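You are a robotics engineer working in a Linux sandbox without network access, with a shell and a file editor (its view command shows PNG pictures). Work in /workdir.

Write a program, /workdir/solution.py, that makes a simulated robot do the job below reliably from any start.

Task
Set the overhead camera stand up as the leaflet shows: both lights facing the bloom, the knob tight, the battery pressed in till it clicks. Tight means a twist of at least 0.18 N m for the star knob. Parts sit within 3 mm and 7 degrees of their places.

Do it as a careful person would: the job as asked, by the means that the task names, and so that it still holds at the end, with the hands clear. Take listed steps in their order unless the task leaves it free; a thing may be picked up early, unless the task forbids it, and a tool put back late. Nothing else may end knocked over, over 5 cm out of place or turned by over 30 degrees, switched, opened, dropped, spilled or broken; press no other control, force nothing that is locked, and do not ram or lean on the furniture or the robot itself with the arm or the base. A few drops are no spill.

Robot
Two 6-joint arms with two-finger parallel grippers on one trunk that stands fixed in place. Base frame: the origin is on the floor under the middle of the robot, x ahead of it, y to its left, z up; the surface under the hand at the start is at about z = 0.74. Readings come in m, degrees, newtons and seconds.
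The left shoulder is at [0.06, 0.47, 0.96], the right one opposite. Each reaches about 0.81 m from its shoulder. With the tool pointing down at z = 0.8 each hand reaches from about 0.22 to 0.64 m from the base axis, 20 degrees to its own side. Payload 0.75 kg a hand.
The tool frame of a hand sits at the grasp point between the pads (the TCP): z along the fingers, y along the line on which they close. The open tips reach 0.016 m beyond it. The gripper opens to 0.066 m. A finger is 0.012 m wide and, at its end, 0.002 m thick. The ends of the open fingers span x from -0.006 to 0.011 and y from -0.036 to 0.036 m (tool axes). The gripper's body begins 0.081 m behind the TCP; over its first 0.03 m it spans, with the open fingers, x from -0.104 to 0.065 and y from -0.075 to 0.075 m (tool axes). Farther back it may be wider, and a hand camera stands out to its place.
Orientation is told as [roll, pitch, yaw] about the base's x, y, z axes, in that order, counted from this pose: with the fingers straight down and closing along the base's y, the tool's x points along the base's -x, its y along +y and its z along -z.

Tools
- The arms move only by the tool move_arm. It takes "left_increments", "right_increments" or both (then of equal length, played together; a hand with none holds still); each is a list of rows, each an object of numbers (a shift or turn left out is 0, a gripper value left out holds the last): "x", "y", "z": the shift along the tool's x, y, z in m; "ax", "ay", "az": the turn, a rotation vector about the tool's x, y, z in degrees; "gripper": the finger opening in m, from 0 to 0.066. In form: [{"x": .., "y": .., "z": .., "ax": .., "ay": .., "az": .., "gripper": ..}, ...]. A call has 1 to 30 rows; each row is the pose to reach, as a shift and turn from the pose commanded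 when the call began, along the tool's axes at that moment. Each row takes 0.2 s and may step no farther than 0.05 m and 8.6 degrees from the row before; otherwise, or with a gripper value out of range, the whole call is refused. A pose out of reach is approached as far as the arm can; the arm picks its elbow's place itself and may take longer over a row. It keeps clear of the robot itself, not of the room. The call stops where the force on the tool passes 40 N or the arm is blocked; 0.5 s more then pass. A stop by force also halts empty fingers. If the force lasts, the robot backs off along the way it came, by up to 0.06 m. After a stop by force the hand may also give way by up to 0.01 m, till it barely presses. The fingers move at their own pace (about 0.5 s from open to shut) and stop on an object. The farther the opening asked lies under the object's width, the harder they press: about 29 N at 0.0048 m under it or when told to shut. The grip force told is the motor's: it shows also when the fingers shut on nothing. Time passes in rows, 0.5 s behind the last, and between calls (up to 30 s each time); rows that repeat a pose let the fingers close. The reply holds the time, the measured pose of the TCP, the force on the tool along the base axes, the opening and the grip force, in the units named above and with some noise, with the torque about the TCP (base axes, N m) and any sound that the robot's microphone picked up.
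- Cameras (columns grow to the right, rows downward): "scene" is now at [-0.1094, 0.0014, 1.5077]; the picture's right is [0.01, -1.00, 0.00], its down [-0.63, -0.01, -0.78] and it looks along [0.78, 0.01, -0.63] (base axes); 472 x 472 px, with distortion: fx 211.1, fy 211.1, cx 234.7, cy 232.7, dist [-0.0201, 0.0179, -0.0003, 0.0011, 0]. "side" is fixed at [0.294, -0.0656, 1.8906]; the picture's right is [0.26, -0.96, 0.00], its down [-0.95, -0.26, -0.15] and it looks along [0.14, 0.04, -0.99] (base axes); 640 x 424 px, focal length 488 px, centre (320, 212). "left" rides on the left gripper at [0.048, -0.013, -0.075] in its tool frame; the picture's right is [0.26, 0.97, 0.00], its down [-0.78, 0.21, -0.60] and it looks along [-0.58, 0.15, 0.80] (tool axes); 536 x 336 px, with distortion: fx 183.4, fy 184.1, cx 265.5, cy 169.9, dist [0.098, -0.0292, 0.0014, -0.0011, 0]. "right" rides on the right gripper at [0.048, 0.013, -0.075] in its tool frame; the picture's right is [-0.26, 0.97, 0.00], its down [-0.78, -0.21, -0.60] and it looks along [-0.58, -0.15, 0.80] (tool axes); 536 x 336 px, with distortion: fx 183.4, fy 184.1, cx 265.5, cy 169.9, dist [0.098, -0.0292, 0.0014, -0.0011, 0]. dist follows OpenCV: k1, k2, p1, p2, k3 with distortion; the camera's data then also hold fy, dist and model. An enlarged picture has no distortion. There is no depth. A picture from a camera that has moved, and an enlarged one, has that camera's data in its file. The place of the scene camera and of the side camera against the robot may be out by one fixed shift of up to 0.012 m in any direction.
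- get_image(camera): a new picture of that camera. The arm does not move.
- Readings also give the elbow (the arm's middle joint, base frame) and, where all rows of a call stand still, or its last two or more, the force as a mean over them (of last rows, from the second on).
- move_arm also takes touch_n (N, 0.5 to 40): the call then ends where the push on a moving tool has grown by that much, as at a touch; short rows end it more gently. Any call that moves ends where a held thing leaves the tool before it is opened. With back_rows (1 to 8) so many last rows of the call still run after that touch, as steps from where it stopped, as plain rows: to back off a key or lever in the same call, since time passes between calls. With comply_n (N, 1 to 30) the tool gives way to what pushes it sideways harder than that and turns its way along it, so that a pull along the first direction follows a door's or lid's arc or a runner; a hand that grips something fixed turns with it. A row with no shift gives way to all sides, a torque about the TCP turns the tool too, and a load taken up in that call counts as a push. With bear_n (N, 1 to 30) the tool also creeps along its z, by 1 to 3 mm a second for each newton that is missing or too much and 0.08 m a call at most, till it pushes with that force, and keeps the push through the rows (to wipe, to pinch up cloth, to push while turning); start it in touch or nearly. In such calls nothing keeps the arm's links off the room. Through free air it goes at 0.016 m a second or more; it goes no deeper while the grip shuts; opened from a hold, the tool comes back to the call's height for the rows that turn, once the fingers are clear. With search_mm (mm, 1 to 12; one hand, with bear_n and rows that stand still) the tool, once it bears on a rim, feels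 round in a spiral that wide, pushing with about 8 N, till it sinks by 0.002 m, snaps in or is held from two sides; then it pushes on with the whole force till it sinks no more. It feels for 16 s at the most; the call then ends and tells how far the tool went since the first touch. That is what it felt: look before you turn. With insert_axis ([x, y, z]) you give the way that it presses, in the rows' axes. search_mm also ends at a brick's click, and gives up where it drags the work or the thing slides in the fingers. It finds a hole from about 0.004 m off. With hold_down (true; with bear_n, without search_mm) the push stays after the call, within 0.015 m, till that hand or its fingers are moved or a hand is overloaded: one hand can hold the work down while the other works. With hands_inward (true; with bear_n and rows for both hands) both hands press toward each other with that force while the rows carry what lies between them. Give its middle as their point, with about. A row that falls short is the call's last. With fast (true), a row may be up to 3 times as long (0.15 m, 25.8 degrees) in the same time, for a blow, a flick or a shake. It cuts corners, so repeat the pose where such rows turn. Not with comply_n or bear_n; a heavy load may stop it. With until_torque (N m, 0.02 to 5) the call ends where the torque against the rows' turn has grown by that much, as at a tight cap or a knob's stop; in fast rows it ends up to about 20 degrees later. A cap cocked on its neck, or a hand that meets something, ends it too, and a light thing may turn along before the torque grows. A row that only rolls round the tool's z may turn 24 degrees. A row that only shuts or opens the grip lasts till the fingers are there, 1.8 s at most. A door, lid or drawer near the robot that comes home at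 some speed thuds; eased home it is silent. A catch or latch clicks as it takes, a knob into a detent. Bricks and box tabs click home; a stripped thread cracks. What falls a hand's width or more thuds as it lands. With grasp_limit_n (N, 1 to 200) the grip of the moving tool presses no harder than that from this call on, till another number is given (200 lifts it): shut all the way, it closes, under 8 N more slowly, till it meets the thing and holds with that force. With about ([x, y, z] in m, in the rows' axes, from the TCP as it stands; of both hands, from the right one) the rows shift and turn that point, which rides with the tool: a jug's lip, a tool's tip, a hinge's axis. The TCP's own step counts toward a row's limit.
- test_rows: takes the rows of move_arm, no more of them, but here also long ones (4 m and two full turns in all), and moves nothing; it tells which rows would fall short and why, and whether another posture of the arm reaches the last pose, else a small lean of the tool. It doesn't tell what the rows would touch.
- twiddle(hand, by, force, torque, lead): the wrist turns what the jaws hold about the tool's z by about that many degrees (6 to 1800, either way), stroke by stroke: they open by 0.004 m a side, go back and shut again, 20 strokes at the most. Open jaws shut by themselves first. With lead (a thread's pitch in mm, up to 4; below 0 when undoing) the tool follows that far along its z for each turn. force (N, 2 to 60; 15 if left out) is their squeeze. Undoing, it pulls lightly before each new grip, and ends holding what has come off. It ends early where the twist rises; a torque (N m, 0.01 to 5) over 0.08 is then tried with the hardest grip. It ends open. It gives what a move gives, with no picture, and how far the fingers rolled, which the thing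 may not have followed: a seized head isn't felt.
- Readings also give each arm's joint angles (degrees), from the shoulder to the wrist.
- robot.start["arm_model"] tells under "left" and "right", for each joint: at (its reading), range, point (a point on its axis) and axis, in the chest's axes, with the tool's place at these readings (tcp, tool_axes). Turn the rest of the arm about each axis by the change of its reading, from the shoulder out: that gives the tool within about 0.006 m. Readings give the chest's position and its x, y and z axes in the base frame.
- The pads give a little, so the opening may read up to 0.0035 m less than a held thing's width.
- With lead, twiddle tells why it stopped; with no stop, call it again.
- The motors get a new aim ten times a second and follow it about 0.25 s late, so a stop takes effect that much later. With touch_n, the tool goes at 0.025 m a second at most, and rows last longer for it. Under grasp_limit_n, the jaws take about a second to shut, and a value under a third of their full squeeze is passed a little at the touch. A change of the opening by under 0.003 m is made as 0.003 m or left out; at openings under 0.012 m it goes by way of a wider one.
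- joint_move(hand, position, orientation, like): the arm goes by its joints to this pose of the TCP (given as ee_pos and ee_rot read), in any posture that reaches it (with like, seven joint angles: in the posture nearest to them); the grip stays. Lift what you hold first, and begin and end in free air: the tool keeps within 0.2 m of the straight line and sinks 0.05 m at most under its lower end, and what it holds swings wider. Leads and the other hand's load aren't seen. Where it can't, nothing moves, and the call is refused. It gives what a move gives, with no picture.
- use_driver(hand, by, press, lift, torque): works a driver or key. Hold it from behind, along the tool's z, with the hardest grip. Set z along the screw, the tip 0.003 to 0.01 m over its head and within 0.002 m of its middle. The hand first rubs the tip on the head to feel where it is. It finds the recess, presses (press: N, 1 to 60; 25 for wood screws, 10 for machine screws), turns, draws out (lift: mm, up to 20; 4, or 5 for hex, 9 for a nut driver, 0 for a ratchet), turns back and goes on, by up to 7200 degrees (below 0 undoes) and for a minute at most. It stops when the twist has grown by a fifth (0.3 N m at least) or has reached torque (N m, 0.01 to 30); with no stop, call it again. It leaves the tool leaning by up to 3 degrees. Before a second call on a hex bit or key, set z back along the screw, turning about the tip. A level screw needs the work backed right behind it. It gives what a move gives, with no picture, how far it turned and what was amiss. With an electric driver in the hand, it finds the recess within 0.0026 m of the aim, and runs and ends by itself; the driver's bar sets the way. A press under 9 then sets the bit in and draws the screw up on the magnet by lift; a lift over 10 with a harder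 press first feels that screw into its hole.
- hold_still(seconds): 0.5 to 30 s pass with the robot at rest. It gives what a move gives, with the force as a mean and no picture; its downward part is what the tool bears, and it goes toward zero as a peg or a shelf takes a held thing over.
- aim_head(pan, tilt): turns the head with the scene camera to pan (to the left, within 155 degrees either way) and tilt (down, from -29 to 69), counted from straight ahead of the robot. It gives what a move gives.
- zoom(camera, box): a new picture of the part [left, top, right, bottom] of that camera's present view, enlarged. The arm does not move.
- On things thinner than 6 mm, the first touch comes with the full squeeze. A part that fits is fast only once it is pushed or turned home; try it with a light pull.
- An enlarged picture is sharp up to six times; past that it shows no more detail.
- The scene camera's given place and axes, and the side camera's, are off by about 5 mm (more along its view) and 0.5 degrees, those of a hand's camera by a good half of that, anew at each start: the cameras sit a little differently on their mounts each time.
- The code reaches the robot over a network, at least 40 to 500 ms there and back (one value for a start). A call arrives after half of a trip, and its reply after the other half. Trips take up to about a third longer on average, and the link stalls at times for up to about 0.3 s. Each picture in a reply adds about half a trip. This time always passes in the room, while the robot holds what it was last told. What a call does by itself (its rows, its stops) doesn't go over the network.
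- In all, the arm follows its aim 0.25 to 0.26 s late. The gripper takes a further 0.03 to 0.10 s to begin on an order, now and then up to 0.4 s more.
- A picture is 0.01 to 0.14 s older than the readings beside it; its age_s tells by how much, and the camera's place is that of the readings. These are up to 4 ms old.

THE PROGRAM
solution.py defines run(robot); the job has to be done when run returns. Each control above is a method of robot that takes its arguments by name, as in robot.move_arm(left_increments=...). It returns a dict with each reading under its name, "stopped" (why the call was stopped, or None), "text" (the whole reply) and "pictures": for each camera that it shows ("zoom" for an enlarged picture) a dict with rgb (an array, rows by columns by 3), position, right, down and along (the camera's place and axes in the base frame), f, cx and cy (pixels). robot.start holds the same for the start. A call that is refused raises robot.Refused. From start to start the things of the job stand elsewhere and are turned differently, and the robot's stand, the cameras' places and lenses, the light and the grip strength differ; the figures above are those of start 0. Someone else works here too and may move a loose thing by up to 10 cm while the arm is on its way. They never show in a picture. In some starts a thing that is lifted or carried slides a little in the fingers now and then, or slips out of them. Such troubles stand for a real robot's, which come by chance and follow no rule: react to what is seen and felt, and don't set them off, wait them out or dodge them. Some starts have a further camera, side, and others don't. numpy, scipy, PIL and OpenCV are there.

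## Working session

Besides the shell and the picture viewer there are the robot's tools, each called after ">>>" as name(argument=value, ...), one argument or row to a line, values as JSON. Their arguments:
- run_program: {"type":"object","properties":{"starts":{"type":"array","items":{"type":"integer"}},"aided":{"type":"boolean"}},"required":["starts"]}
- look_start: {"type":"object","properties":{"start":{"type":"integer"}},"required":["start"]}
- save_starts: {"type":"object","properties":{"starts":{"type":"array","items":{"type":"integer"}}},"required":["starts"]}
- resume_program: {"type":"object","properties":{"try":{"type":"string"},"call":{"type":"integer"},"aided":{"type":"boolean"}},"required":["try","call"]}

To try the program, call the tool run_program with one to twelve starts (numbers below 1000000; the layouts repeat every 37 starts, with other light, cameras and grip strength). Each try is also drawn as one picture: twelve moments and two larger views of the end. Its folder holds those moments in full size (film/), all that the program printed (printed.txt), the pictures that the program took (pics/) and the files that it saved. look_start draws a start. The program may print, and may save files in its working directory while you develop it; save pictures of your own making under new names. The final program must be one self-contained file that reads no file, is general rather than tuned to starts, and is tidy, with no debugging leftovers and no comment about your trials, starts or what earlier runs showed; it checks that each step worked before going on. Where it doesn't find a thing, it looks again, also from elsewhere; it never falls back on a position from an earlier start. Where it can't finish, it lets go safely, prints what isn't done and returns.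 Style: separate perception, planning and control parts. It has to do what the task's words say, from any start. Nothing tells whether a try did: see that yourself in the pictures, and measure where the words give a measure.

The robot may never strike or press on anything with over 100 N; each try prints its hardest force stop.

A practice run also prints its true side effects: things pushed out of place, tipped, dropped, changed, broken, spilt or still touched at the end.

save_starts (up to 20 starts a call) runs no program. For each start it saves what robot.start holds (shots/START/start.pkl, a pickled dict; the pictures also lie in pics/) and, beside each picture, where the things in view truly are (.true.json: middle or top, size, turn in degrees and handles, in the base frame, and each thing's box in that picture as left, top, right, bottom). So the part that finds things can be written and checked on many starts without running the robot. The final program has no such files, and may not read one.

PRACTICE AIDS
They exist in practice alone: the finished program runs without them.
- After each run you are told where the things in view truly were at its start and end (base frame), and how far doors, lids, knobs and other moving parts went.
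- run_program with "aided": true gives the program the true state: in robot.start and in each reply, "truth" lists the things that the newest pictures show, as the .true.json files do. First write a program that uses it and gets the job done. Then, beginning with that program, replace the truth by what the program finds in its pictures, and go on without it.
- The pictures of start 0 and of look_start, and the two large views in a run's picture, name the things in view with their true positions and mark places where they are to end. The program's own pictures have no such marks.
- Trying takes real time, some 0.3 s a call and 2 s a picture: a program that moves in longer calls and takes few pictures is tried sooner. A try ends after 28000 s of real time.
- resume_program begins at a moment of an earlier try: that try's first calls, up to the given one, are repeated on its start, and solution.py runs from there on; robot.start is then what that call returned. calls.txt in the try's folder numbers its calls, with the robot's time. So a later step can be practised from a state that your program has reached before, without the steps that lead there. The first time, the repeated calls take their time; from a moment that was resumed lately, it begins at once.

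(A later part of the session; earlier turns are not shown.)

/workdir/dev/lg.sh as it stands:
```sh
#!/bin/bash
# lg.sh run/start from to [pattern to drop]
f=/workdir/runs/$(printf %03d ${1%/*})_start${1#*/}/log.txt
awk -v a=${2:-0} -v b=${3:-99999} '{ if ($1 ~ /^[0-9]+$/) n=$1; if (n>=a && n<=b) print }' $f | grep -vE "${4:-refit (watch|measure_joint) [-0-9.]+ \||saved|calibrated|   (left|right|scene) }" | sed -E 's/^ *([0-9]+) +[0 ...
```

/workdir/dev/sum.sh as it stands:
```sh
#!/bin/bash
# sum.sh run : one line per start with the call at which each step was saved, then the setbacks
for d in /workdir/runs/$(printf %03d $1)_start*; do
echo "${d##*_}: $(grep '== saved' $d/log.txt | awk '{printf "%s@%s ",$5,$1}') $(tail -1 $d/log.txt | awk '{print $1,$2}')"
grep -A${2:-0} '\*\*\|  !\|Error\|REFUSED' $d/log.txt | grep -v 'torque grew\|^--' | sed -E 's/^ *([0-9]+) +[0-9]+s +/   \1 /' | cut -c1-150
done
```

```bash
cd /workdir; cat dev/whole.py; dev/sum.sh 053 | grep -v 'heard: snap\|inspect.*True' | head -150
```

```text
import sys; sys.path.insert(0,'/workdir/dev')
import trial
from trial import *
RESUME='/workdir/runs/053_*/*.pkl'
STOP=None
trial.DUMP|=set()
class Stop(BaseException): pass
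def run(robot):
    robot=Rec(robot)
    try: go(robot)
    except Stop: pass
    except Exception: L('** Error',traceback.format_exc(limit=-4))
def far(robot,path):
    arms=pickle.load(open(path,'rb'))[1]
    return sum(norm(np.delete(robot.start[f'{h}_joint angles'],2)*DEG*d['chain'].signs-d['q']) for h,d in arms.items())
def done(r,c,s,step):
    i=s.bench.steps.index(step); dump(s.worker,f's{i}')
    if i==STOP: raise Stop
def go(robot):
    if robot.start['t']>1:
        path=min(glob.glob(RESUME),key=lambda p:far(robot,p))
        w=restore(robot,path); L('resumed',path); trial.Worker=lambda r:w; j=Job(robot); j.calibrated=True
        if any(s.part for s in w.bench.steps): j.get_ready=lambda:None
    else: j=Job(robot)
    Job.PATIENCE=4
    hook(Job,'get_ready',None,lambda r,c,s:dump(s.worker,'base'))
    hook(Job,'do',None,done)
    L('** left:',[s.name for s in j.run()])
start25: base@200 s0@278 s1@360 s2@412 s3@517 s4@567 s5@621 s6@728 s7@775 s8@821  887 902s
   422 ** blockers of light ['microphone']
   829 ** blockers of battery []
   829 ** Setback: there is no way to grip the battery.
   848 ** blockers of battery []
   848 ** Setback: there is no way to grip the battery.
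   867 ** blockers of battery []
   867 ** Setback: there is no way to grip the battery.
   886 ** blockers of battery []
   886 ** Setback: there is no way to grip the battery.
   887 ** left: ['battery', 'microphone']
start27: base@169 s0@215 s1@277 s2@479 s3@570 s4@616 s5@665 s6@809 s7@851 s8@895 s9@943  1008 939s
   97 ! stopped in row 12 (right hand): the held thing left the tool; the commanded pose is now the measured one
   98 ** Setback: the right arm stopped in row 12 (right hand): the held thing left the tool; the commanded pose is now the measured one.
   501 ! stopped in row 7 (right hand): the held thing left the tool; the commanded pose is now the measured one
   502 ** Setback: the right arm stopped in row 7 (right hand): the held thing left the tool; the commanded pose is now the measured one.
   950 ** blockers of microphone []
   950 ** Setback: there is no way to grip the microphone.
   969 ** blockers of microphone []
   969 ** Setback: there is no way to grip the microphone.
   988 ** blockers of microphone []
   988 ** Setback: there is no way to grip the microphone.
   1007 ** blockers of microphone []
   1007 ** Setback: there is no way to grip the microphone.
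   1008 ** left: ['microphone']
start28: base@185 s0@228 s1@284 s2@376 s3@453 s4@534 s5@583 s6@748 s7@790 s8@871 s9@943 s10@993  1001 1007s
   809 ! stopped in row 4 (right hand): the held thing left the tool; the commanded pose is now the measured one
   810 ** Setback: the right arm stopped in row 4 (right hand): the held thing left the tool; the commanded pose is now the measured one.
   1001 ** left: []
start29: base@131 s0@178 s1@306 s2@352 s3@468 s4@516 s5@609 s6@735 s7@775 s8@821 s9@907 s10@952  977 930s
   977 ** left: []
start30: base@124 s0@177 s1@277 s2@330 s3@404 s4@453 s5@534 s6@1178 s7@1218 s8@1264 s9@1346 s10@1394  1427 1262s
   652 ** Setback: the left hand cannot reach its goal.
   676 ** inspect knob False
   911 ** Setback: the knob does not go in.
   1427 ** left: []
start31: base@183 s0@237 s1@296 s2@347 s3@398 s4@446 s5@513 s6@634 s7@680 s8@732 s9@777 s10@823  855 841s
   855 ** left: []
start32: base@154 s0@235 s1@325 s2@375 s3@432 s4@482 s5@599 s6@816 s7@861 s8@911 s9@973 s10@1019  1052 1083s
   170 ! stopped in row 12 (left hand): the held thing left the tool; the commanded pose is now the measured one
   171 ** Setback: the left arm stopped in row 12 (left hand): the held thing left the tool; the commanded pose is now the measured one.
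   497 ! stopped in row 7 (left hand): the held thing left the tool; the commanded pose is now the measured one
   498 ** Setback: the left arm stopped in row 7 (left hand): the held thing left the tool; the commanded pose is now the measured one.
   608 ** Setback: the knob is not where it was.
   735 ** Setback: the knob does not get tight.
   1052 ** left: []
start33: base@149 s0@202 s1@264 s2@314 s3@440 s4@501 s5@627 s6@790 s7@837 s8@891 s9@936 s10@981  1011 952s
   1011 ** left: []
```

```bash
cd /workdir; cat dev/sum.sh; dev/sum.sh 53 | grep -v 'heard: snap\|inspect.*True' | head -80
```

```text
#!/bin/bash
# sum.sh run : one line per start with the call at which each step was saved, then the setbacks
for d in /workdir/runs/$(printf %03d $1)_start*; do
echo "${d##*_}: $(grep '== saved' $d/log.txt | awk '{printf "%s@%s ",$5,$1}') $(tail -1 $d/log.txt | awk '{print $1,$2}')"
grep -A${2:-0} '\*\*\|  !\|Error\|REFUSED' $d/log.txt | grep -v 'torque grew\|^--' | sed -E 's/^ *([0-9]+) +[0-9]+s +/   \1 /' | cut -c1-150
done
start238: base@177 s0@237 s1@309 s2@356 s3@434 s4@496 s5@612 s6@741 s7@786 s8@831 s9@880 s10@929  945 1084s
   945 ** left: []
start239: base@249 s0@299 s1@362 s2@409 s3@486 s4@613 s5@855 s6@963 s7@1013 s8@1057 s9@1102 s10@1151  1176 1181s
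   536 ** Setback: the column is not in its place.
   562 ** inspect column False
   623 ** Setback: the boom is not where it was.
   737 ** Setback: the boom is not in its place.
   761 ** inspect boom False
   1176 ** left: []
start240: base@155 s0@210 s1@273 s2@393 s3@489 s4@542 s5@588 s6@717 s7@764 s8@808 s9@852 s10@899  917 1087s
   597 ** Setback: the knob is not where it was.
   917 ** left: []
start241: base@129 s0@179 s1@244 s2@312 s3@365 s4@416 s5@485 s6@589 s7@633 s8@676 s9@723 s10@768  786 886s
   786 ** left: []
start242: base@113 s0@155 s1@222 s2@283 s3@328 s4@380 s5@468 s6@579 s7@624 s8@675 s9@722 s10@769  785 884s
   785 ** left: []
start243: base@162 s0@209 s1@272 s2@329 s3@406 s4@452 s5@538 s6@646 s7@688 s8@735 s9@776 s10@823  855 943s
   121 ** Setback: the base is not where it was.
   855 ** left: []
start244: base@125 s0@169 s1@232 s2@279 s3@349 s4@403 s5@483 s6@594 s7@638 s8@682 s9@749 s10@801  829 958s
   829 ** left: []
start245: base@121 s0@162 s1@224 s2@323 s3@377 s4@424 s5@500 s6@697 s7@743 s8@789 s9@837 s10@883  902 985s
   902 ** left: []
```

```bash
cd /workdir; cat src/k_job.py src/j_skills.py
```

```text
# ======================================================================================================================
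# The job
# ======================================================================================================================

class Job:
    """Works through the leaflet. Whenever something goes wrong, it takes stock and tries again."""

    PATIENCE = 8

    def __init__(self, robot):
        self.worker = Worker(robot)
        self.arms, self.bench, self.room, self.eyes = self.worker.arms, self.worker.bench, self.worker.room, self.worker.eyes
        self.calibrated = False
        self.failed_grips = {part: [] for part in self.bench.parts}

    def run(self):
        """Does as much as can be done, clears the hands, and gives the steps that are left."""
        if self.persist(self.get_ready) and self.assemble() and self.persist(self.review):
            self.assemble()
        self.persist(self.finish)
        return [step for step in self.bench.steps if not step.done]

    def assemble(self):
        return all(step.done or self.persist(self.do, step) for step in self.bench.steps)

    def persist(self, task, *arguments):
        for attempt in range(self.PATIENCE):
            try:
                if attempt:
                    self.empty_hands(insist=attempt % 3 == 0)
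                    self.survey()
                task(*arguments)
                return True
            except (Setback, ValueError, LookupError, TypeError) as setback:
                print(f'Setback: {setback}.')
        return False

    def finish(self):
        self.empty_hands(insist=True)
        self.worker.park()

    # ---- knowing where things are

    def survey(self):
        """Finds the slabs and all loose parts with the head's camera, the arms being out of the way."""
        self.worker.park()
        for pan in (0, 20, -20, 0):
            self.eyes.aim_head(pan)
            view = self.eyes.overview()
            if find_slabs(view, self.bench):
                break
        if any(slab.pose is None for slab in self.bench.slabs.values()):
            raise Setback('the base or a board does not show')
        find_table(view, self.bench)
        find_parts(view, self.bench, [part for part in self.bench.parts if not part.parent and not self.held(part)])

    def held(self, part):
        return any(arm.load is part for arm in self.arms.values())

    def empty_hands(self, insist):
        """Draws the hands back and puts down what they hold. The part that is due is kept if it would not lie steadily."""
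        for arm in self.arms.values():
            if arm.load and arm.gap < 3 * MM:
                arm.load.pose = None
                arm.carry(None)
            self.worker.withdraw(arm)
        due = next((step.name for step in self.bench.steps if not step.done), None)
        for arm in self.arms.values():
            if arm.load:
                find_slabs(self.eyes.overview(), self.bench)
                move = Transfer(self.room, arm.load).plan()
                if not move and (insist or arm.load.name != due):
                    move = Transfer(self.room, arm.load).plan([arm.load.pose[2, :3]])
                if move:
                    self.worker.put_down(move)

    def get_ready(self):
        if not self.calibrated:
            self.survey()
            self.calibrated = self.worker.calibrate()
            if not self.calibrated:
                raise Setback('the cameras disagree')
            self.survey()
        self.position_base(0.8)

    def position_base(self, slack):
        """Slides the base to where the arms can work on it, taking loose parts out of its way first."""
        base = self.bench['base']
        for attempt in range(12):
            if awkwardness(base.pose[None], self.room)[0] < slack:
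                return
            movable = [part for part in self.bench.loose() if self.bench.ground(part.middle, -0.02) < TABLE + BOARD_HEIGHT / 1.5]
            fixed = self.bench.things([base, *self.bench.riders(base), *movable])
            path = plan_slide(self.room, fixed, slack + 0.3 * attempt)
            if len(path) == 1:
                return
            swept = apply_all(path, base.shape.cloud[::4]).reshape(-1, 3)
            for part in movable:
                if plate_distance(path, footprints([part])).min() < 0.015:
                    self.set_aside(part, swept)
            self.worker.drag_base(*plan_drag(self.room, path, fixed + movable))
            self.survey()

    def review(self):
        """Looks over the parts that nothing holds down. One that has left its place is to be fitted again."""
        self.worker.park()
        for step in self.bench.steps:
            if not (step.kind.screwed or step.kind.clicks or self.bench.riders(step.part)):
                last_known = step.part.pose
                if not self.worker.seated(step, self.eyes.joint_views(step, step.part, ['scene'], span=0.15)):
                    step.part.pose = last_known
                    step.done = self.worker.inspect(step)

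    # ---- moving parts about

    def blockers(self, part, goal, keep_off):
        """The loose parts that have to go before a part can be moved, and the first carry if there are none."""
        blockers = self.bench.burdens(part)
        for height in (0, part.kind.entry + LIFT) if goal is not None else ():
            blockers += self.bench.neighbours(part, moved(goal, height * EZ), 10 * MM)
        if blockers:
            return blockers, None
        move = Transfer(self.room, part, goal, keep_off, shun=self.failed_grips[part]).plan()
        if move:
            return [], move
        move = Transfer(self.room, part, goal, keep_off, ignore=self.bench.loose()).plan()
        if not move:
            return [], None
        hands = [(hand_with(opening), backed(pose @ move.grip.tool, distance)) for distance in (0, 0.02, APPROACH)
                 for pose, opening in ((move.start, move.opening), (move.end, move.end_opening))]
        return [other for other in self.bench.loose([part]) if clearance(hands, [(other.shape, other.pose)]) < 3 * MM], None

    def take(self, part, goal, keep_off, waiting):
        """Picks a part up, after setting aside what is in its way or drawing the part itself into the open."""
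        for _ in range(4):
            self.worker.examine(part)
            blockers, move = self.blockers(part, goal, keep_off)
            if move:
                try:
                    return self.worker.pick(part, move)
                except Setback:
                    self.failed_grips[part].append((move.arm.hand, move.start @ move.grip.tool))
                    raise
            blockers = [other for other in blockers if other not in waiting]
            if blockers:
                berth = apply(part.pose, part.shape.middle + directions(200) * (part.shape.radius + 0.03))
                self.set_aside(blockers[0], np.vstack([keep_off, berth]), (*waiting, part))
            else:
                self.worker.shove(part, *plan_shove(self.room, part))
        raise Setback(f'there is no way to grip the {part.name}')

    def carry(self, part, goal=None, keep_off=NOWHERE, waiting=()):
        """Picks a part up and gives the carry that is to follow."""
        if not self.held(part):
            self.take(part, goal, keep_off, waiting)
        move = Transfer(self.room, part, goal, keep_off).plan() or Transfer(self.room, part).plan()
        if move is None:
            raise Setback(f'there is no room to put the {part.name} down')
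        return move

    def set_aside(self, part, keep_off=NOWHERE, waiting=()):
        self.worker.put_down(self.carry(part, None, keep_off, waiting))

    # ---- the leaflet's steps

    def choose(self, step):
        """The part to use for a step."""
        spare = [part for part in self.bench.parts if part.name == step.name and not part.parent]
        if all(part.pose is None for part in spare):
            self.worker.hunt(spare[0])
        return max((part for part in spare if part.pose is not None), key=lambda part: (self.held(part), part.pose[2, 2]))

    def do(self, step):
        if step.part and not self.worker.inspect(step):
            if self.bench.riders(step.part):
                raise Setback(f'the {step.name} is not in its place')
            step.assign(None)
        if not step.part:
            self.position_base(12)
            part = self.choose(step)
            for _ in range(5):
                move = self.carry(part, step.target)
                if move.last and part.kind.same(move.end, step.target, 1 * MM, 1 * DEG):
                    break
                self.worker.put_down(move)
            else:
                raise Setback(f'the {part.name} cannot be turned the right way')
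            self.worker.fit(step, move)
        if step.kind.screwed:
            self.worker.screw(step)
            boom = next(other for other in self.bench.steps if other.name == 'boom')
            self.bench.shift(boom.part, boom.target)
            step.part.pose = step.target
        step.done = True


def run(robot):
    left = Job(robot).run()
    print('Not done: ' + ', '.join(step.name for step in left) + '.' if left else 'The stand is set up.')


# ======================================================================================================================
# Control: the things a pair of hands can do
# ======================================================================================================================

class Worker:
    """Looks, picks, puts down, fits, screws, presses and slides. A skill that goes wrong raises a Setback."""

    def __init__(self, robot):
        self.arms = {hand: Arm(robot, hand) for hand in HANDS}
        self.arms['left'].partner, self.arms['right'].partner = self.arms['right'], self.arms['left']
        self.bench = Bench()
        self.room = Room(self.bench, self.arms)
        self.eyes = Eyes(robot, self.arms, self.bench)

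    # ---- getting about and looking

    def go(self, arm, goal):
        """Takes an arm to joint angles, or its tool to a pose, by a free route."""
        q = goal if goal.ndim == 1 else arm.chain.solve(goal, 5 * DEG)
        if q is None:
            raise Setback(f'the {arm.hand} hand cannot reach its goal')
        route, partner = self.room.route(arm, q), arm.partner
        if route is None and not partner.load and (retreat := self.room.route(partner, partner.rest)) is not None:
            partner.glide(retreat)
            route = self.room.route(arm, q)
        if route is None:
            raise Setback(f'the {arm.hand} arm finds no free way')
        arm.glide(route, 0.7 if arm.load else 1)

    def peer(self, arm, *arguments, **options):
        """Takes a hand to a lookout, and says whether there was one."""
        route = self.room.lookout(arm, *arguments, **options)
        if route is not None:
            arm.glide(route)
        return route is not None

    def park(self, *arms):
        for arm in arms or sorted(self.arms.values(), key=lambda arm: -arm.pose[2, 3]):
            if np.abs(arm.q - arm.rest).max() > 8 * DEG:
                self.go(arm, arm.rest)
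            if not arm.load and arm.opening < OPEN:
                arm.grip(OPEN)

    def withdraw(self, arm):
        """Draws a hand that is close to anything straight back or, if it holds a part, straight up."""
        if clearance(arm.bodies(), self.room.obstacles(arm)) < 0.02:
            arm.relax()
            if not arm.load and 3 * MM < arm.gap > arm.opening + 1 * MM:
                arm.grip(arm.gap + 10 * MM)
            arm.retreat((arm.load.kind.entry + 15 * MM) * EZ if arm.load else -0.04 * arm.pose[:3, 2])

    def nearest_arm(self, point):
        return min(self.arms.values(), key=lambda arm: norm(point - arm.chain.shoulder))

    def calibrate(self):
        """Looks at the slabs from many sides, to learn where the hands and the cameras truly are; says if that worked."""
        calibration = Calibration({hand: arm.chain for hand, arm in self.arms.items()}, self.bench)
        for slab in self.bench.slabs.values():
            self.eyes.sight_slab(calibration, 'scene', slab)
        for arm in self.arms.values():
            board = min((self.bench[name] for name in BOARDS), key=lambda slab: norm(slab.middle - arm.chain.shoulder))
            visited = [arm.q]

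            def taste(angles, sights):
                novelty = np.min([norm((angles - q) * (1, 1, 1, 1, 1.5, 0.6), axis=1) for q in visited], axis=0)
                return 6 * ramp(sights[:, 2], 0.72, 0.4) - 1.5 * np.minimum(novelty, 1.6) + 0.6 * norm((angles - arm.q) * TRAVEL, axis=1)

            for i, slab in enumerate([self.bench['base']] * 3 + [board] * 6 + [self.bench['base']] * 4):
                if self.peer(arm, slab.middle[None], 0.26 if i < 4 else 0.22, taste, but=[slab]):
                    visited.append(arm.q)
                    self.eyes.sight_slab(calibration, arm.hand, slab)
            self.park(arm)
        return all(calibration.agreeing(hand) >= 8 for hand in HANDS)

    def sides(self, part, count, steepness):
        """Takes the nearer hand round a part, and at each stop gives the camera to use."""
        arm, sights = self.nearest_arm(part.middle), []
        self.park(arm.partner)

        def taste(angles, ways):
            alike = np.max([ways @ sight for sight in sights] or [0 * ways[:, 0]], axis=0)
            return 3 * np.abs(ways[:, 2] - steepness) + 4 * ramp(alike, 0.55, 1) + 1.5 * norm((angles - arm.q) * TRAVEL, axis=1)

        for _ in range(count):
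            arm.opening = OPEN
            close = self.peer(arm, apply(part.pose, part.shape.skin[::40]), 0.09 + 0.7 * part.shape.radius, taste, but=[part])
            if close:
                sights.append(unit(arm.chain.camera(arm.q)[:3, 3] - part.middle))
            yield arm.hand if close else 'scene'

    def examine(self, part):
        """Looks at a part and at the loose parts next to it from three sides, to find just how they lie."""
        near = [other for other in self.bench.neighbours(part, part.pose, Shape.NEAR) if not other.examined]
        views = {thing: [] for thing in [*near, part]}
        for camera in self.sides(part, 3, 0.75):
            for thing, seen in views.items():
                seen.append(self.eyes.look(camera, thing.middle, 2 * thing.shape.radius + 0.05, 0.4))
        for thing, seen in views.items():
            fit, merit = find_part(seen, thing, self.bench, thing.middle)
            if merit > 0.3 and norm(apply(fit.pose, thing.shape.middle) - thing.middle) < 0.035:
                thing.pose, thing.examined = fit.pose, True
            elif thing is part:
                part.mirages, part.pose = (*part.mirages, part.middle), None
                raise Setback(f'the {part.name} is not where it was')

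    def hunt(self, part):
        """Searches the table for a part with the hands' cameras, patch by patch."""
        for y, x in itertools.product((0, -0.25, -0.5, 0.25, 0.5), (0.36, 0.6)):
            point = np.array([x, y, TABLE])
            arm = self.nearest_arm(point)
            self.park(arm.partner)
            if self.peer(arm, point[None], 0.2, lambda angles, ways: -4 * ways[:, 2] + norm((angles - arm.q) * TRAVEL, axis=1)):
                fit, merit = find_part([self.eyes.look(arm.hand, point, 0.32)], part, self.bench, point, 0.22)
                if merit > 0.3:
                    part.pose = fit.pose
                    return
        raise Setback(f'the {part.name} is nowhere to be seen')

    # ---- picking and putting down

    def approach(self, arm, thing, tool, opening):
        """Brings the tool to a pose that is given in a thing's frame, watching the thing on the way."""
        self.park(arm.partner)
        arm.opening = opening
        self.go(arm, backed(thing.pose @ tool, APPROACH))
        for distance in (18 * MM, 0):
            if not self.eyes.watch(arm, thing):
                raise Setback(f'the {thing.name} is not where it was')
            arm.straight(backed(thing.pose @ tool, distance), pace=8 * MM if distance else 4 * MM)

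    def take_hold(self, arm, thing, grip, opening):
        self.approach(arm, thing, grip.tool, opening)
        arm.settle(thing.pose @ grip.tool, FINGERTIP, 1 * MM, 3)
        arm.grip(0, thing.kind.squeeze)
        if not 0.88 * grip.width - 2 * MM < arm.gap < grip.width + (6 if thing.shape.ragged else 2.5) * MM:
            self.let_go(arm, opening)
            raise Setback(f'the fingers did not close on the {thing.name} as they should')

    def let_go(self, arm, opening):
        arm.relax()
        arm.carry(None)
        arm.grip(opening)
        arm.retreat((5 * MM - APPROACH) * arm.pose[:3, 2])

    def pick(self, part, move):
        arm, part.pose = move.arm, move.start
        self.take_hold(arm, part, move.grip, move.opening)
        part.pose, part.examined, width = arm.pose @ inv(move.grip.tool), False, arm.gap
        arm.carry(part)
        arm.straight(moved(arm.pose, (part.kind.entry + LIFT) * EZ), pace=5 * MM)
        if arm.gap < width - 4 * MM or not self.eyes.measure_load(arm):
            raise Setback(f'the {part.name} did not come along')

    def put_down(self, move):
        arm, part = move.arm, move.arm.load
        self.go(arm, moved(move.end, LIFT * EZ) @ inv(arm.held))
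        self.eyes.measure_load(arm)
        arm.straight(moved(move.end, 4 * MM * EZ) @ inv(arm.held), pace=5 * MM)
        arm.straight(moved(move.end, -1.5 * MM * EZ) @ inv(arm.held), pace=2 * MM, learn=False)
        self.let_go(arm, move.end_opening)
        part.pose = move.end

    def shove(self, part, arm, tool, shift):
        """Lays the shut fingertips on a part and draws it along."""
        self.approach(arm, part, inv(part.pose) @ tool, 0)
        tool = moved(arm.pose, -3 * MM * EZ)
        for share in (0, 0.5, 1):
            arm.push(moved(tool, share * shift), FINGERTIP, -3 * EZ, stir=False)
        part.pose = moved(part.pose, shift)
        self.let_go(arm, 0)

    # ---- fitting

    def post_observer(self, arm, step, tool, sights):
        """Brings the other hand's camera to where it sees the joint from a new side; gives the cameras to use."""
        observer, kind = arm.partner, step.kind
        mouth = step.mouth + 3 * MM * EZ
        angles = arm.chain.solve_all(np.array([tool, backed(tool, APPROACH), moved(tool, kind.entry * EZ)]), 8 * DEG)
        keep_off = [body for q in angles if not np.isnan(q[0]) for body in arm.chain.bodies(q, OPEN)]
        if kind.screwed:
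            keep_off += [(hand_with(OPEN), tool @ frame(rz(turn))) for turn in np.arange(12) * np.pi / 6]
        last = sights[-1] if sights else arm.chain.camera(arm.q)[:3, 3] - mouth

        def taste(angles, ways):
            alike = np.abs(unit(ways * (1, 1, 0)) @ unit(last * (1, 1, 0)))
            alike = 6 * ramp(alike, 0.5, 1) if sights else 1.2 * alike
            return 3 * np.abs(ways[:, 2] - 0.35) + alike + 0.7 * norm((angles - observer.q) * TRAVEL, axis=1)

        points = mouth + np.array([EX, EY, -EX, -EY, EZ]) * 6 * MM
        if not self.peer(observer, points, 0.16 if kind.screwed else 0.12, taste, keep_off, [arm.load]):
            self.park(observer)
            return [arm.hand, 'scene']
        sights.append(observer.chain.camera(observer.q)[:3, 3] - mouth)
        return [arm.hand, observer.hand, 'scene']

    def fit(self, step, move):
        """Lines the held part up over its place by sight, eases it in, pushes it home, lets go and sees that it is there."""
        arm, part, kind, sights, cameras = move.arm, move.arm.load, step.kind, [], []
        down, loose = -step.target[:3, 2], part.shape.ragged

        def tool(height, aside=np.zeros(3)):
            return moved(kind.like(step.target, move.end), height * step.target[:3, 2] + aside) @ inv(arm.held)

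        def foot():
            return apply(arm.held, np.array(kind.foot))

        def look(span=0.1):
            return self.eyes.joint_views(step, part, cameras, arm.hand, span)

        def look_anew():
            cameras[:] = self.post_observer(arm, step, tool(0), sights)
            return look()

        def measure(views, first=False):
            if not self.eyes.measure_joint(step, part, views, first):
                raise Setback(f'the {part.name} or its place does not show')

        self.go(arm, tool(kind.entry + LIFT))
        measure(look_anew() + look(0.24)[:-1] + (look_anew()[1:] if loose else []), first=True)
        for attempt in range(10):
            arm.straight(tool(kind.entry + 6 * MM), pace=5 * MM, learn=attempt == 0)
            measure(look() + look_anew()[1:] if loose else look_anew() if attempt % 3 == 2 else look())
            aside = step.target[:3, :3] @ rz(2.4 * attempt)[:, 0] * 0.35 * MM * np.sqrt(max(attempt - 2, 0))
            for _ in range(3):
                arm.settle(tool(kind.entry + 6 * MM, aside), foot(), 1.5 * MM, 3)
                if arm.thread(foot(), step.mouth + aside) < 1.3 * MM or step.entered(part.pose):
                    break
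                arm.straight(tool(kind.entry + 7 * MM, aside), pace=3 * MM, learn=False)
            if loose:
                arm.straight(tool(kind.entry - 3 * MM, aside), pace=1 * MM, learn=False)
            arm.push(tool(kind.entry - 4 * MM, aside), foot(), kind.push * down, stir=not loose)
            measure(look())
            if step.entered(part.pose):
                break
            arm.relax()
            arm.retreat(-down * max(kind.entry + 5 * MM - step.miss(part.pose)[2], 0))
        else:
            raise Setback(f'the {part.name} does not go in')
        part.pose = moved(part.pose, -step.target[:3, :2] @ step.miss(part.pose)[:2])
        arm.carry(part)
        depth, clicks = 6 * MM * kind.screwed, arm.clicks
        arm.straight(tool(depth - 1 * MM), pace=2 * MM, learn=False)
        for force in np.arange(6, 28, 3) if kind.clicks else kind.push * np.array([0.6, 1.2]):
            if arm.clicks > clicks or not kind.clicks and step.miss(part.pose)[2] < depth + 0.5 * MM:
                break
            arm.push(tool(depth), foot(), force * down, stir=not kind.clicks or force > 16)
        if kind.screwed:
            arm.push(tool(depth), foot(), 3 * down, stir=False)
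            arm.roll(160 * DEG - arm.q[5], 15 * DEG)
        step.assign(part)
        self.let_go(arm, move.end_opening)
        part.pose = kind.like(part.pose, step.target)
        if kind.clicks and arm.clicks > clicks:
            part.pose = step.target
        elif not self.seated(step, look()):
            raise Setback(f'the {part.name} is not in its place')

    def seated(self, step, views):
        return self.eyes.measure_joint(step, step.part, views) and step.seats(step.part.pose)

    def inspect(self, step):
        """Looks at a part on the stand from three sides, and says whether it is in its place."""
        views = [self.eyes.joint_views(step, step.part, [camera], span=0.13)[0] for camera in self.sides(step.part, 3, 0.45)]
        views[0].doubt = 0
        return self.seated(step, views)

    def screw(self, step):
        """Turns the knob down stroke by stroke, and then tightens it."""
        arm, knob, tip, opening = self.nearest_arm(step.part.middle), step.part, FINGERTIP * EZ, 0.052
        height = np.clip(step.miss(knob.pose)[2], 0, 7 * MM)

        def tool(above):
            """The tool on the knob's axis, rolled as it is now."""
            axes = swing(arm.pose[:3, 2], -step.target[:3, 2]) @ arm.pose[:3, :3]
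            return frame(axes, apply(step.target, (above + 15 * MM) * EZ) - axes @ tip)

        self.park(arm.partner)
        arm.opening = opening
        self.go(arm, tool(height + 0.03))
        arm.roll(-60 * DEG * int((arm.q[5] + 170 * DEG) / (60 * DEG)), 23 * DEG)
        for _ in range(14):
            arm.straight(tool(height), pace=3 * MM)
            arm.settle(tool(height), tip, 0.8 * MM, 3)
            arm.grip(0, 12)
            if arm.gap < 0.026:
                break
            stopped = arm.roll(min(300 * DEG, 150 * DEG - arm.q[5]), 15 * DEG, until_torque=0.12)
            if stopped and height < 2.5 * MM and self.tighten(arm):
                self.let_go(arm, opening)
                return
            height = max(height - 0.85 * MM, 0)
            arm.grip(opening)
            arm.roll(-60 * DEG * int((arm.q[5] + 170 * DEG) / (60 * DEG)), 23 * DEG)
        self.let_go(arm, opening)
        raise Setback('the knob does not get tight')

    @staticmethod
    def tighten(arm):
        arm.grip(0)
        for _ in range(14):
            arm.roll(1.5 * DEG, 0.6 * DEG)
            if abs(arm.torque @ arm.pose[:3, 2]) > 0.36:
                return True
        return False

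    # ---- sliding the base

    def drag_base(self, arm, grip, goal):
        """Drags the base by a socket, pulling that upward to take some weight off the table."""
        base = self.bench['base']
        self.take_hold(arm, base, grip, grip.width + 16 * MM)
        tools = drag_path(base.pose, goal, grip, 22)[0]
        arm.straight(moved(tools[1], 18 * MM * EZ), pace=3 * MM, learn=False)
        arm.trace(moved(tools[2:], 18 * MM * EZ), learn=False)
        arm.straight(goal @ grip.tool, pace=3 * MM, learn=False)
        self.bench.shift(base, goal)
        self.let_go(arm, grip.width + 22 * MM)
```

```bash
cd /workdir; W=170 dev/lg.sh 53/239 490 570 | head -120
```

```text
494 find column 0.76 s0.84 moved [-0.1 0.8 0.8] 0.4s [err [0.6 -2.4 1.5] tilt 0/0]
494 plan column left cost 3.7 last True w20 tip [0.0 3.7 55.2] tilts 37>37 open 34,34 to [409.2 67.7 750.9] st 2 chk 2 0.0s
501 hold column gap 19.4/20 [0.1 -0.5 -0.4 -0.1 -0.2 -0.]
504 refit measure_load 0.13 REGAIN | column s0.56 n382 d[0.4 -2.8 -1.9 -1.0 0.2 0.6] [err [-0.4 -3.4 11.6] tilt 0/0]
504 plan column held left cost 3.3 last True w19 tip [-0.2 0.3 57.1] tilts 36>36 open 0,33 to [409.2 67.7 750.9] st 2 chk 2 0.0s
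512 refit measure_joint 0.17 REGAIN | column s0.62 n593 d[-0.1 -0.2 -0.5 0.0 -0.4 0.1] | base s0.83 n1100 d[-2.2 -1.8 -0.6 -0.1 -0.1 -0.1] [err [-0.2 -4.1 13.] tilt 1/0]
512 joint column [4.7 1.0 59.3] [-0.1 -0.6 0.3] entry 35 gap 19.3 [err [-0.2 -4.1 13.] tilt 1/0]
516 refit measure_joint 0.16 REGAIN | column s0.59 n317 d[0.1 -0.4 -0.6 0.0 0.2 -0.3] | base s0.83 n586 d[-0.3 -0.1 -0.1 -0.0 -0.0 0.] [err [-0.1 -3.7 12.4] tilt 0/1]
516 joint column [-0.1 -0.0 40.8] [0.1 0.3 -0.2] entry 35 gap 19.3 [err [-0.1 -3.7 12.4] tilt 0/1]
523 thread 7 miss 1.0 z -0.2
527 joint column [-0.2 -0.1 25.9] [-1.6 -0.5 0.3] entry 35 gap 19.3 [err [-0.3 -4.1 12.3] tilt 2/1]
536 joint column [0.2 0.1 9.8] [0.1 -0.6 0.5] entry 35 gap 0.0 [err [0.3 -4.7 10.1] tilt 1/0]
536 ** Setback: the column is not in its place.
555 survey front 0.302 wall -0.74 base [398.5 1.1] -8 [] 0s 442MB
555 == step column
562 joint column [-0.0 0.3 10.3] [0.0 -0.3 -0.] entry 35 gap 0.0 [err [1.0 -4.4 10.7] tilt 0/0]
562 ** inspect column False
569 find column 0.51 s0.86 moved [-0.1 0.7 -8.6] 0.4s [err [0.9 -3.7 2.] tilt 1/0]
569 plan column right cost 3.6 last True w20 tip [0.0 3.7 55.2] tilts 37>38 open 34,34 to [407.5 65.5 749.8] st 2 chk 2 0.0s
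```

```bash
cd /workdir; W=170 dev/lg.sh 53/239 690 770 | head -120
```

```text
692 rock column [-0.0 -0.2 -0.1 -0.1 0.4 0.1] 0.0s
692 joint boom [-1.1 -0.7 13.] [0.1 -0.7 0.1] entry 11 gap 47.3 [err [0.9 -2.8 0.6] tilt 0/0]
700 rock column [0.4 0.0 0.1 0.2 -1.0 -0.2] 0.1s
700 joint boom [3.4 -0.0 16.] [-0.1 1.0 0.3] entry 11 gap 47.3 [err [-0.0 -3.0 0.9] tilt 0/0]
709 thread 7 miss 0.9 z 1.7
713 rock column [0.1 -0.0 -0.0 -0.1 -0.6 -0.1] 0.0s
713 joint boom [1.8 -0.7 12.8] [0.3 0.4 0.1] entry 11 gap 47.3 [err [0.2 -2.1 0.5] tilt 1/1]
719 rock column [-0.2 -0.1 -0.0 0.0 0.9 -0.1] 0.0s
719 joint boom [-1.3 0.4 15.3] [0.0 -0.8 0.1] entry 11 gap 47.3 [err [0.8 -2.7 -0.] tilt 1/1]
724 thread 3 miss 0.7 z 1.6
728 rock column [0.4 -0.0 -0.0 -0.1 -0.6 -0.] 0.0s
728 joint boom [-0.0 -0.1 1.7] [0.3 1.6 0.] entry 11 gap 47.3 [err [1.0 -2.2 0.2] tilt 1/0]
737 rock column [0.1 0.1 0.0 1.1 0.2 -0.1] 0.1s
737 joint boom [0.1 0.7 3.1] [3.9 0.3 -0.2] entry 11 gap 0.0 [err [0.4 -2.0 0.9] tilt 5/5]
737 ** Setback: the boom is not in its place.
754 survey front 0.302 wall -0.74 base [397.4 2.1] -8 [] 0s 442MB
754 == step boom
761 rock column [0.1 -0.3 0.2 0.1 -0.2 0.5] 0.1s
761 joint boom [0.2 0.5 3.1] [4.1 -0.4 -0.7] entry 11 gap 0.0 [err [-0.1 -2.9 0.8] tilt 5/5]
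761 ** inspect boom False
767 find boom 0.87 s0.96 moved [0.2 -0.1 0.7] 0.8s [err [0.1 -2.9 1.5] tilt 5/5]
767 plan boom left cost 3.0 last True w48 tip [0.0 17.3 2.] tilts 2>6 open 62,62 to [403.3 36.8 897.7] st 2 chk 2 0.0s
```

```bash
cd /workdir; cat dev/lg.sh; sed -n '/^ *52[3-9] \|^ *53[0-6] /p' runs/053_start239/log.txt | cut -c1-220; sed -n '524,538p' runs/053_start239/calls.txt | cut -c1-250; cat src/h_control.py
```

```text
#!/bin/bash
# lg.sh run/start from to [pattern to drop]
f=/workdir/runs/$(printf %03d ${1%/*})_start${1#*/}/log.txt
awk -v a=${2:-0} -v b=${3:-99999} '{ if ($1 ~ /^[0-9]+$/) n=$1; if (n>=a && n<=b) print }' $f | grep -vE "${4:-refit (watch|measure_joint) [-0-9.]+ \||saved|calibrated|   (left|right|scene) }" | sed -E 's/^ *([0-9]+) +[0-9]+s +/\1 /; s/  +/ /g; s/\[ /[/g; s/ \]/]/g; s/\. /.0 /g' | cut -c1-${W:-200}
 523  590s    thread 7 miss 1.0 z -0.2
 527  596s    refit measure_joint 0.21 | column s0.65 n258 d[-0.1  0.7  0.  -2.1 -0.5  0.5] | base s0.83 n606 d[ 0.1  0.  -0.3 -0.  -0.   0.1] [err [-0.3 -4.1 12.3] tilt 2/1]
 527  596s   joint column [-0.2 -0.1 25.9] [-1.6 -0.5  0.3] entry 35 gap 19.3 [err [-0.3 -4.1 12.3] tilt 2/1]
 536  611s    refit measure_joint 0.25 | column s0.67 n271 d[-1.1  0.8 -2.1  0.9 -0.5  0.3] | base s0.80 n619 d[ 0.3 -0.3 -0.  -0.  -0.   0. ] [err [ 0.3 -4.7 10.1] tilt 1/0]
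 536  611s   joint column [0.2 0.1 9.8] [ 0.1 -0.6  0.5] entry 35 gap 0.0 [err [ 0.3 -4.7 10.1] tilt 1/0]
 536  611s ** Setback: the column is not in its place.
524 939.9 s move_arm
525 940.0 s zoom
526 940.2 s zoom
527 940.5 s zoom
528 944.3 s move_arm
529 950.6 s move_arm
530 956.8 s move_arm
531 957.9 s move_arm
532 959.4 s move_arm
533 961.8 s move_arm
534 961.9 s zoom
535 962.2 s zoom
536 962.4 s zoom
537 963.8 s move_arm
538 966.0 s move_arm


# ======================================================================================================================
# Control: moving the soft, sticky arms accurately
# ======================================================================================================================

ROW_SHIFT, ROW_TURN, ROWS = 0.045, 7.5 * DEG, 30
STIFFNESS = np.array([150, 280, 420, 50, 160, 10])    # of the joints, in N m a radian


class Arm:
    """Drives one arm along joint paths. Each joint trails its command by its friction; the commands allow for that."""

    def __init__(self, robot, hand):
        self.robot, self.hand, self.partner = robot, hand, None
        self.chain = Chain(robot.start, hand)
        self.load = self.held = None    # the part in the fingers, and its pose in the tool's frame
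        self.opening, self.grip_limit = OPEN, 200
        self.trim, self.clicks = np.zeros((2, 6)), 0
        self._read(robot.start)
        self.aim = self.q
        self.sync()

    @property
    def pose(self):
        return self.chain.tool(self.q)

    @property
    def rest(self):
        """The joint angles at which the arm is out of everything's way."""
        return self.chain.solve(frame(DOWNWARD, [0.25, 1.12 * self.chain.shoulder[1], 1.15]))

    def bodies(self, q=None, gap=None):
        """The hand, the forearm and the load as (shape, pose) pairs, as they are now or at other joint angles."""
        bodies = self.chain.bodies(self.q if q is None else q, self.gap if gap is None else gap)
        return bodies + [(self.load.shape, bodies[0][1] @ self.held)] if self.load else bodies

    def carry(self, part):
        """Notes that a part, at the pose it has now, moves with the hand; None if nothing does."""
        self.load, self.held = part, part and inv(self.pose) @ part.pose

    def _note(self, reply):
        axes = Rotation.from_euler('xyz', reply[f'{self.hand}_ee_rot'], degrees=True).as_matrix() @ DOWNWARD
        angles = np.delete(reply[f'{self.hand}_joint angles'], 2) * DEG * self.chain.signs
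        self.q = self.chain.sharpened(angles, frame(axes, reply[f'{self.hand}_ee_pos']))
        self.gap, self.torque = reply[f'{self.hand}_finger_gap'], np.array(reply[f'{self.hand}_torque'])
        if self.load:
            self.load.pose = self.pose @ self.held

    def _read(self, reply):
        """Takes in a reply. It tells of the other arm as well, which creeps while it waits."""
        for arm in filter(None, (self, self.partner)):
            arm._note(reply)
        self.clicks += any(line.startswith('heard') and ('snap' in line or 'click' in line) for line in reply['text'].splitlines())

    def _lags(self, q):
        """Where the joints come to rest against their commands after rising (row 0) and after falling (row 1)."""
        reach = norm((self.chain.links(q)[1] - self.chain.shoulder)[:2])
        return np.array([[-0.16, 1.43 * reach - 0.41, -0.05, -0.2, -0.18, -0.22],
                         [0.15, 4.96 * reach + 0.16, 0.77, 0.24, 0.24, 0.22]]) * DEG + self.trim

    def _call(self, steps, **options):
        """Makes one call with rows given as poses in the commanded tool frame; gives why it was stopped, if it was."""
        rows = [dict(zip(('x', 'y', 'z', 'ax', 'ay', 'az', 'gripper'), np.r_[step[:3, 3], rotvec(step) / DEG, self.opening].tolist()))
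                for step in steps]
        return self._move(rows, **options)

    def _move(self, rows, **options):
        try:
            reply = self.robot.move_arm(**{f'{self.hand}_increments': rows}, **options)
        except self.robot.Refused as refusal:
            self.sync()
            raise Setback(f'a move of the {self.hand} arm was refused') from refusal
        self._read(reply)
        if reply['stopped'] or 'out of reach' in reply['text']:
            self.aim = self.q
            self.sync()
        if reply['stopped'] and not options:
            raise Setback(f'the {self.hand} arm {reply["stopped"]}')
        return reply['stopped']

    def _send(self, aims, **options):
        """Sends joint commands as rows, with rows put in wherever a step would be too long; says if all were done."""
        commands, last = [], self.aim
        for aim in aims:
            step = offset(self.chain.told(last), self.chain.told(aim))
            pieces = int(max(norm(step[:3]) / ROW_SHIFT, norm(step[3:]) / ROW_TURN)) + 1
            commands += [last + (aim - last) * (i + 1) / pieces for i in range(pieces)]
            last = aim
        for first in range(0, len(commands), ROWS):
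            batch, back = commands[first:first + ROWS], inv(self.chain.told(self.aim))
            self.aim = batch[-1]
            if self._call([back @ self.chain.told(aim) for aim in batch], **options):
                return False
        return True

    def sync(self):
        """Gives the arm a known command, which holds it where it is without pressing on anything."""
        aim = self.q - self._lags(self.q).mean(0)
        pose = self.chain.told(aim)
        turns = Rotation.from_matrix(pose[:3, :3] @ DOWNWARD).as_euler('xyz', degrees=True)
        try:
            self._read(self.robot.joint_move(hand=self.hand, position=pose[:3, 3].tolist(), orientation=turns.tolist(),
                                             like=np.insert(aim * self.chain.signs / DEG, 2, 0).tolist()))
            self.aim = aim
        except self.robot.Refused:
            pass

    def relax(self):
        """Takes back whatever push the command holds."""
        self._send([self.q - self._lags(self.q).mean(0)] * 2)

    def follow(self, path, learn=True, **options):
        """Goes through the joint angles of the path, one row each, and says whether it got through unstopped."""
        aims, aim, last, before, sense = [], self.aim, self.q, self.q, np.zeros(6)
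        for q in path:
            moving = np.abs(q - last) > 0.03 * DEG
            sense = np.where(moving, np.sign(q - last), sense)
            aim = np.where(moving, q - np.where(sense > 0, *self._lags(q)), aim)
            last = np.where(moving, q, last)
            aims.append(aim)
        if not self._send(aims + aims[-1:], **options):
            return False
        if learn and np.abs(self.q - last).max() > 2.5 * DEG:
            self.sync()
            return True
        for j in np.flatnonzero(sense) if learn else ():
            stuck = abs(self.q[j] - before[j]) < 0.03 * DEG
            self.trim[int(sense[j] < 0), j] += np.clip((self.q[j] - last[j]) * (1 if stuck else 0.5), -0.3 * DEG, 0.3 * DEG)
        self.trim = np.clip(self.trim, -1.2 * DEG, 1.2 * DEG)
        return True

    def glide(self, corners, speed=1.0):
        """Moves along straight joint-space legs through the corners, easing in and out."""
        corners = np.array([self.q] + list(corners))
        fine = np.vstack([np.linspace(a, b, 12, endpoint=False) for a, b in zip(corners, corners[1:])] + [corners[-1:]])
        poses = [self.chain.told(q) for q in fine]
        steps = [offset(a, b) for a, b in zip(poses, poses[1:])]
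        costs = [max(norm(s[:3]) / 0.036, norm(s[3:]) / (6 * DEG), np.abs(dq).max() / (8 * DEG)) + 1e-6
                 for s, dq in zip(steps, np.diff(fine, axis=0))]
        along = np.r_[0, np.cumsum(costs)] / speed
        count = int(along[-1]) + 3
        weights = np.minimum(np.minimum(np.arange(1, count + 1), np.arange(count, 0, -1)), 3)
        marks = np.cumsum(weights) / weights.sum() * along[-1]
        self.follow(np.stack([np.interp(marks, along, fine[:, j]) for j in range(6)], 1))

    def trace(self, poses, **options):
        """Moves the tool through the poses, one row each."""
        path = self.chain.solve_all(np.array(poses), 8 * DEG)
        if not np.abs(np.diff(np.vstack([self.q, path]), axis=0)).max() < 25 * DEG:
            raise Setback(f'the {self.hand} hand cannot reach its goal')
        return self.follow(path, **options)

    def straight(self, pose, pace=0.01, **options):
        """Moves the tool to a pose along a straight line, by about pace a row."""
        step = offset(self.pose, pose)
        count = int(max(norm(step[:3]) / pace, norm(step[3:]) / (3 * DEG))) + 1
        return self.trace([nudged(self.pose, step * (i + 1) / count) for i in range(count)], **options)

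    def retreat(self, shift):
        """Shifts the tool along a straight line, leaning it as little as the joints' ranges ask."""
        leans = np.vstack([0 * EZ, *(directions(20) * lean * DEG for lean in (4, 8, 14, 22))])
        goals = np.array([nudged(self.pose, np.r_[shift, lean]) for lean in leans])
        near = np.abs(self.chain.solve_all(goals, 4 * DEG) - self.q).max(1) < 40 * DEG
        self.straight(goals[near.argmax()], pace=6 * MM, learn=False)

    def settle(self, pose, point, within, tries=8):
        """Corrects the arm till a point that rides with the tool is at its place; its height matters less."""
        for _ in range(tries):
            error = (apply(pose, point) - apply(self.pose, point)) * (1, 1, 0.5)
            if norm(error) < within and norm(offset(self.pose, pose)[3:]) < 0.7 * DEG:
                break
            self.straight(pose, pace=3 * MM)

    def _arc(self, point, goal):
        """For a point that rides with the tool and is lowered by the shoulder alone: how far aside each joint takes it (a column
        each) and how far aside the goal lies (the last column), and the same downward, in radians of the shoulder."""
        J = self.chain.jacobian(self.q)
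        ways = np.c_[J[:3] + np.cross(J[3:].T, self.pose[:3, :3] @ point).T, goal - apply(self.pose, point)]
        down = ways[2] / ways[2, 1]
        return (ways - np.outer(ways[:, 1], down))[:2], down

    def thread(self, point, mouth):
        """Lowers a point that rides with the tool just past a mouth, and gives by how much it missed. Each joint that moves adds
        scatter, so two joints do the aiming, with a run-up from above, and then the shoulder alone does the lowering."""
        lags, bias = self._lags(self.q), np.zeros(6)
        aim = self.q - lags.mean(0)
        for tries_left in range(6, -1, -1):
            aside, down = self._arc(point, mouth)
            pair, turns = [3, 4] if abs(np.linalg.det(aside[:, 3:5])) > 0.008 else [0, 2], np.zeros(6)
            turns[pair] = np.linalg.solve(aside[:, pair], aside[:, 6])
            aim[3:5] = (self.q + turns - lags.mean(0))[3:5]
            if norm(aside[:, 6]) < 0.5 * MM or not tries_left:
                break
            turns *= np.abs(turns) * norm(aside[:, :6], axis=0) > 0.25 * MM
            if (height := down[6] - down[:6] @ turns) < 0.25 * DEG:
                turns[1] = height - 0.6 * DEG
            wanted, rising, used = self.q + turns, down[:6] > 0, turns != 0
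            aim = np.where(used, wanted - np.where(rising, *lags) - bias, aim)
            run_up = used * np.where(rising, 1, -1) * (lags[1] - lags[0] + 0.8 * DEG)
            self._send([aim - run_up] * 2 + [aim] * 2)
            bias += 0.35 * used * (self.q - wanted)
        aim[1] = self.q[1] - lags[0, 1]
        dip = self._arc(point, mouth - 2 * MM * EZ)[1][6] * np.eye(6)[1]
        self._send([aim + dip * share for share in (0, 0.25, 0.5, 0.75, 1, 1)])
        return norm(self._arc(point, mouth)[0][:, 6])

    def roll(self, turn, pace, **options):
        """Turns the tool about its own axis; gives why that was stopped, if it was."""
        count = int(abs(turn) / pace) + 1
        self.aim = self.aim + turn * np.eye(6)[5]
        return self._move([{'az': turn / DEG * (i + 1) / count} for i in range(count)], **options)

    def push(self, pose, point, force, stir=True):
        """Presses toward a pose with a force through a point that rides with the tool. Each joint is commanded as far beyond
        its place as its stiffness asks, so the tool does not tilt. The light joints may stir it round meanwhile."""
        q = self.chain.solve(pose, 8 * DEG)
        if q is None:
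            raise Setback(f'the {self.hand} hand cannot reach its goal')
        torques, lags = self.chain.jacobian(q).T @ np.r_[force, np.cross(pose[:3, :3] @ point, force)], self._lags(q)
        aim = q + torques / STIFFNESS - lags.mean(0) + np.diff(lags, axis=0)[0] / 2 * np.clip(torques / 0.5, -1, 1)
        swirl = [np.array([0.5 * np.cos(turn), 0, 0, 0.8 * np.cos(turn), 0.6 * np.sin(turn), 0]) * DEG * np.sin(turn / 6)
                 for turn in np.arange(1, 24 * stir) * np.pi / 4]
        self._send([self.aim + (aim - self.aim) * share for share in (0.25, 0.5, 0.75)] + [aim + step for step in swirl] + [aim] * 2)

    def grip(self, opening, limit=200):
        """Opens or shuts the fingers, pressing with the limit at most."""
        self.opening = float(np.clip(opening, 0, OPEN))
        options = {} if limit == self.grip_limit else {'grasp_limit_n': limit}
        self.grip_limit = limit
        self._send([self.aim] * (3 if limit == 200 else 8), **options)
```

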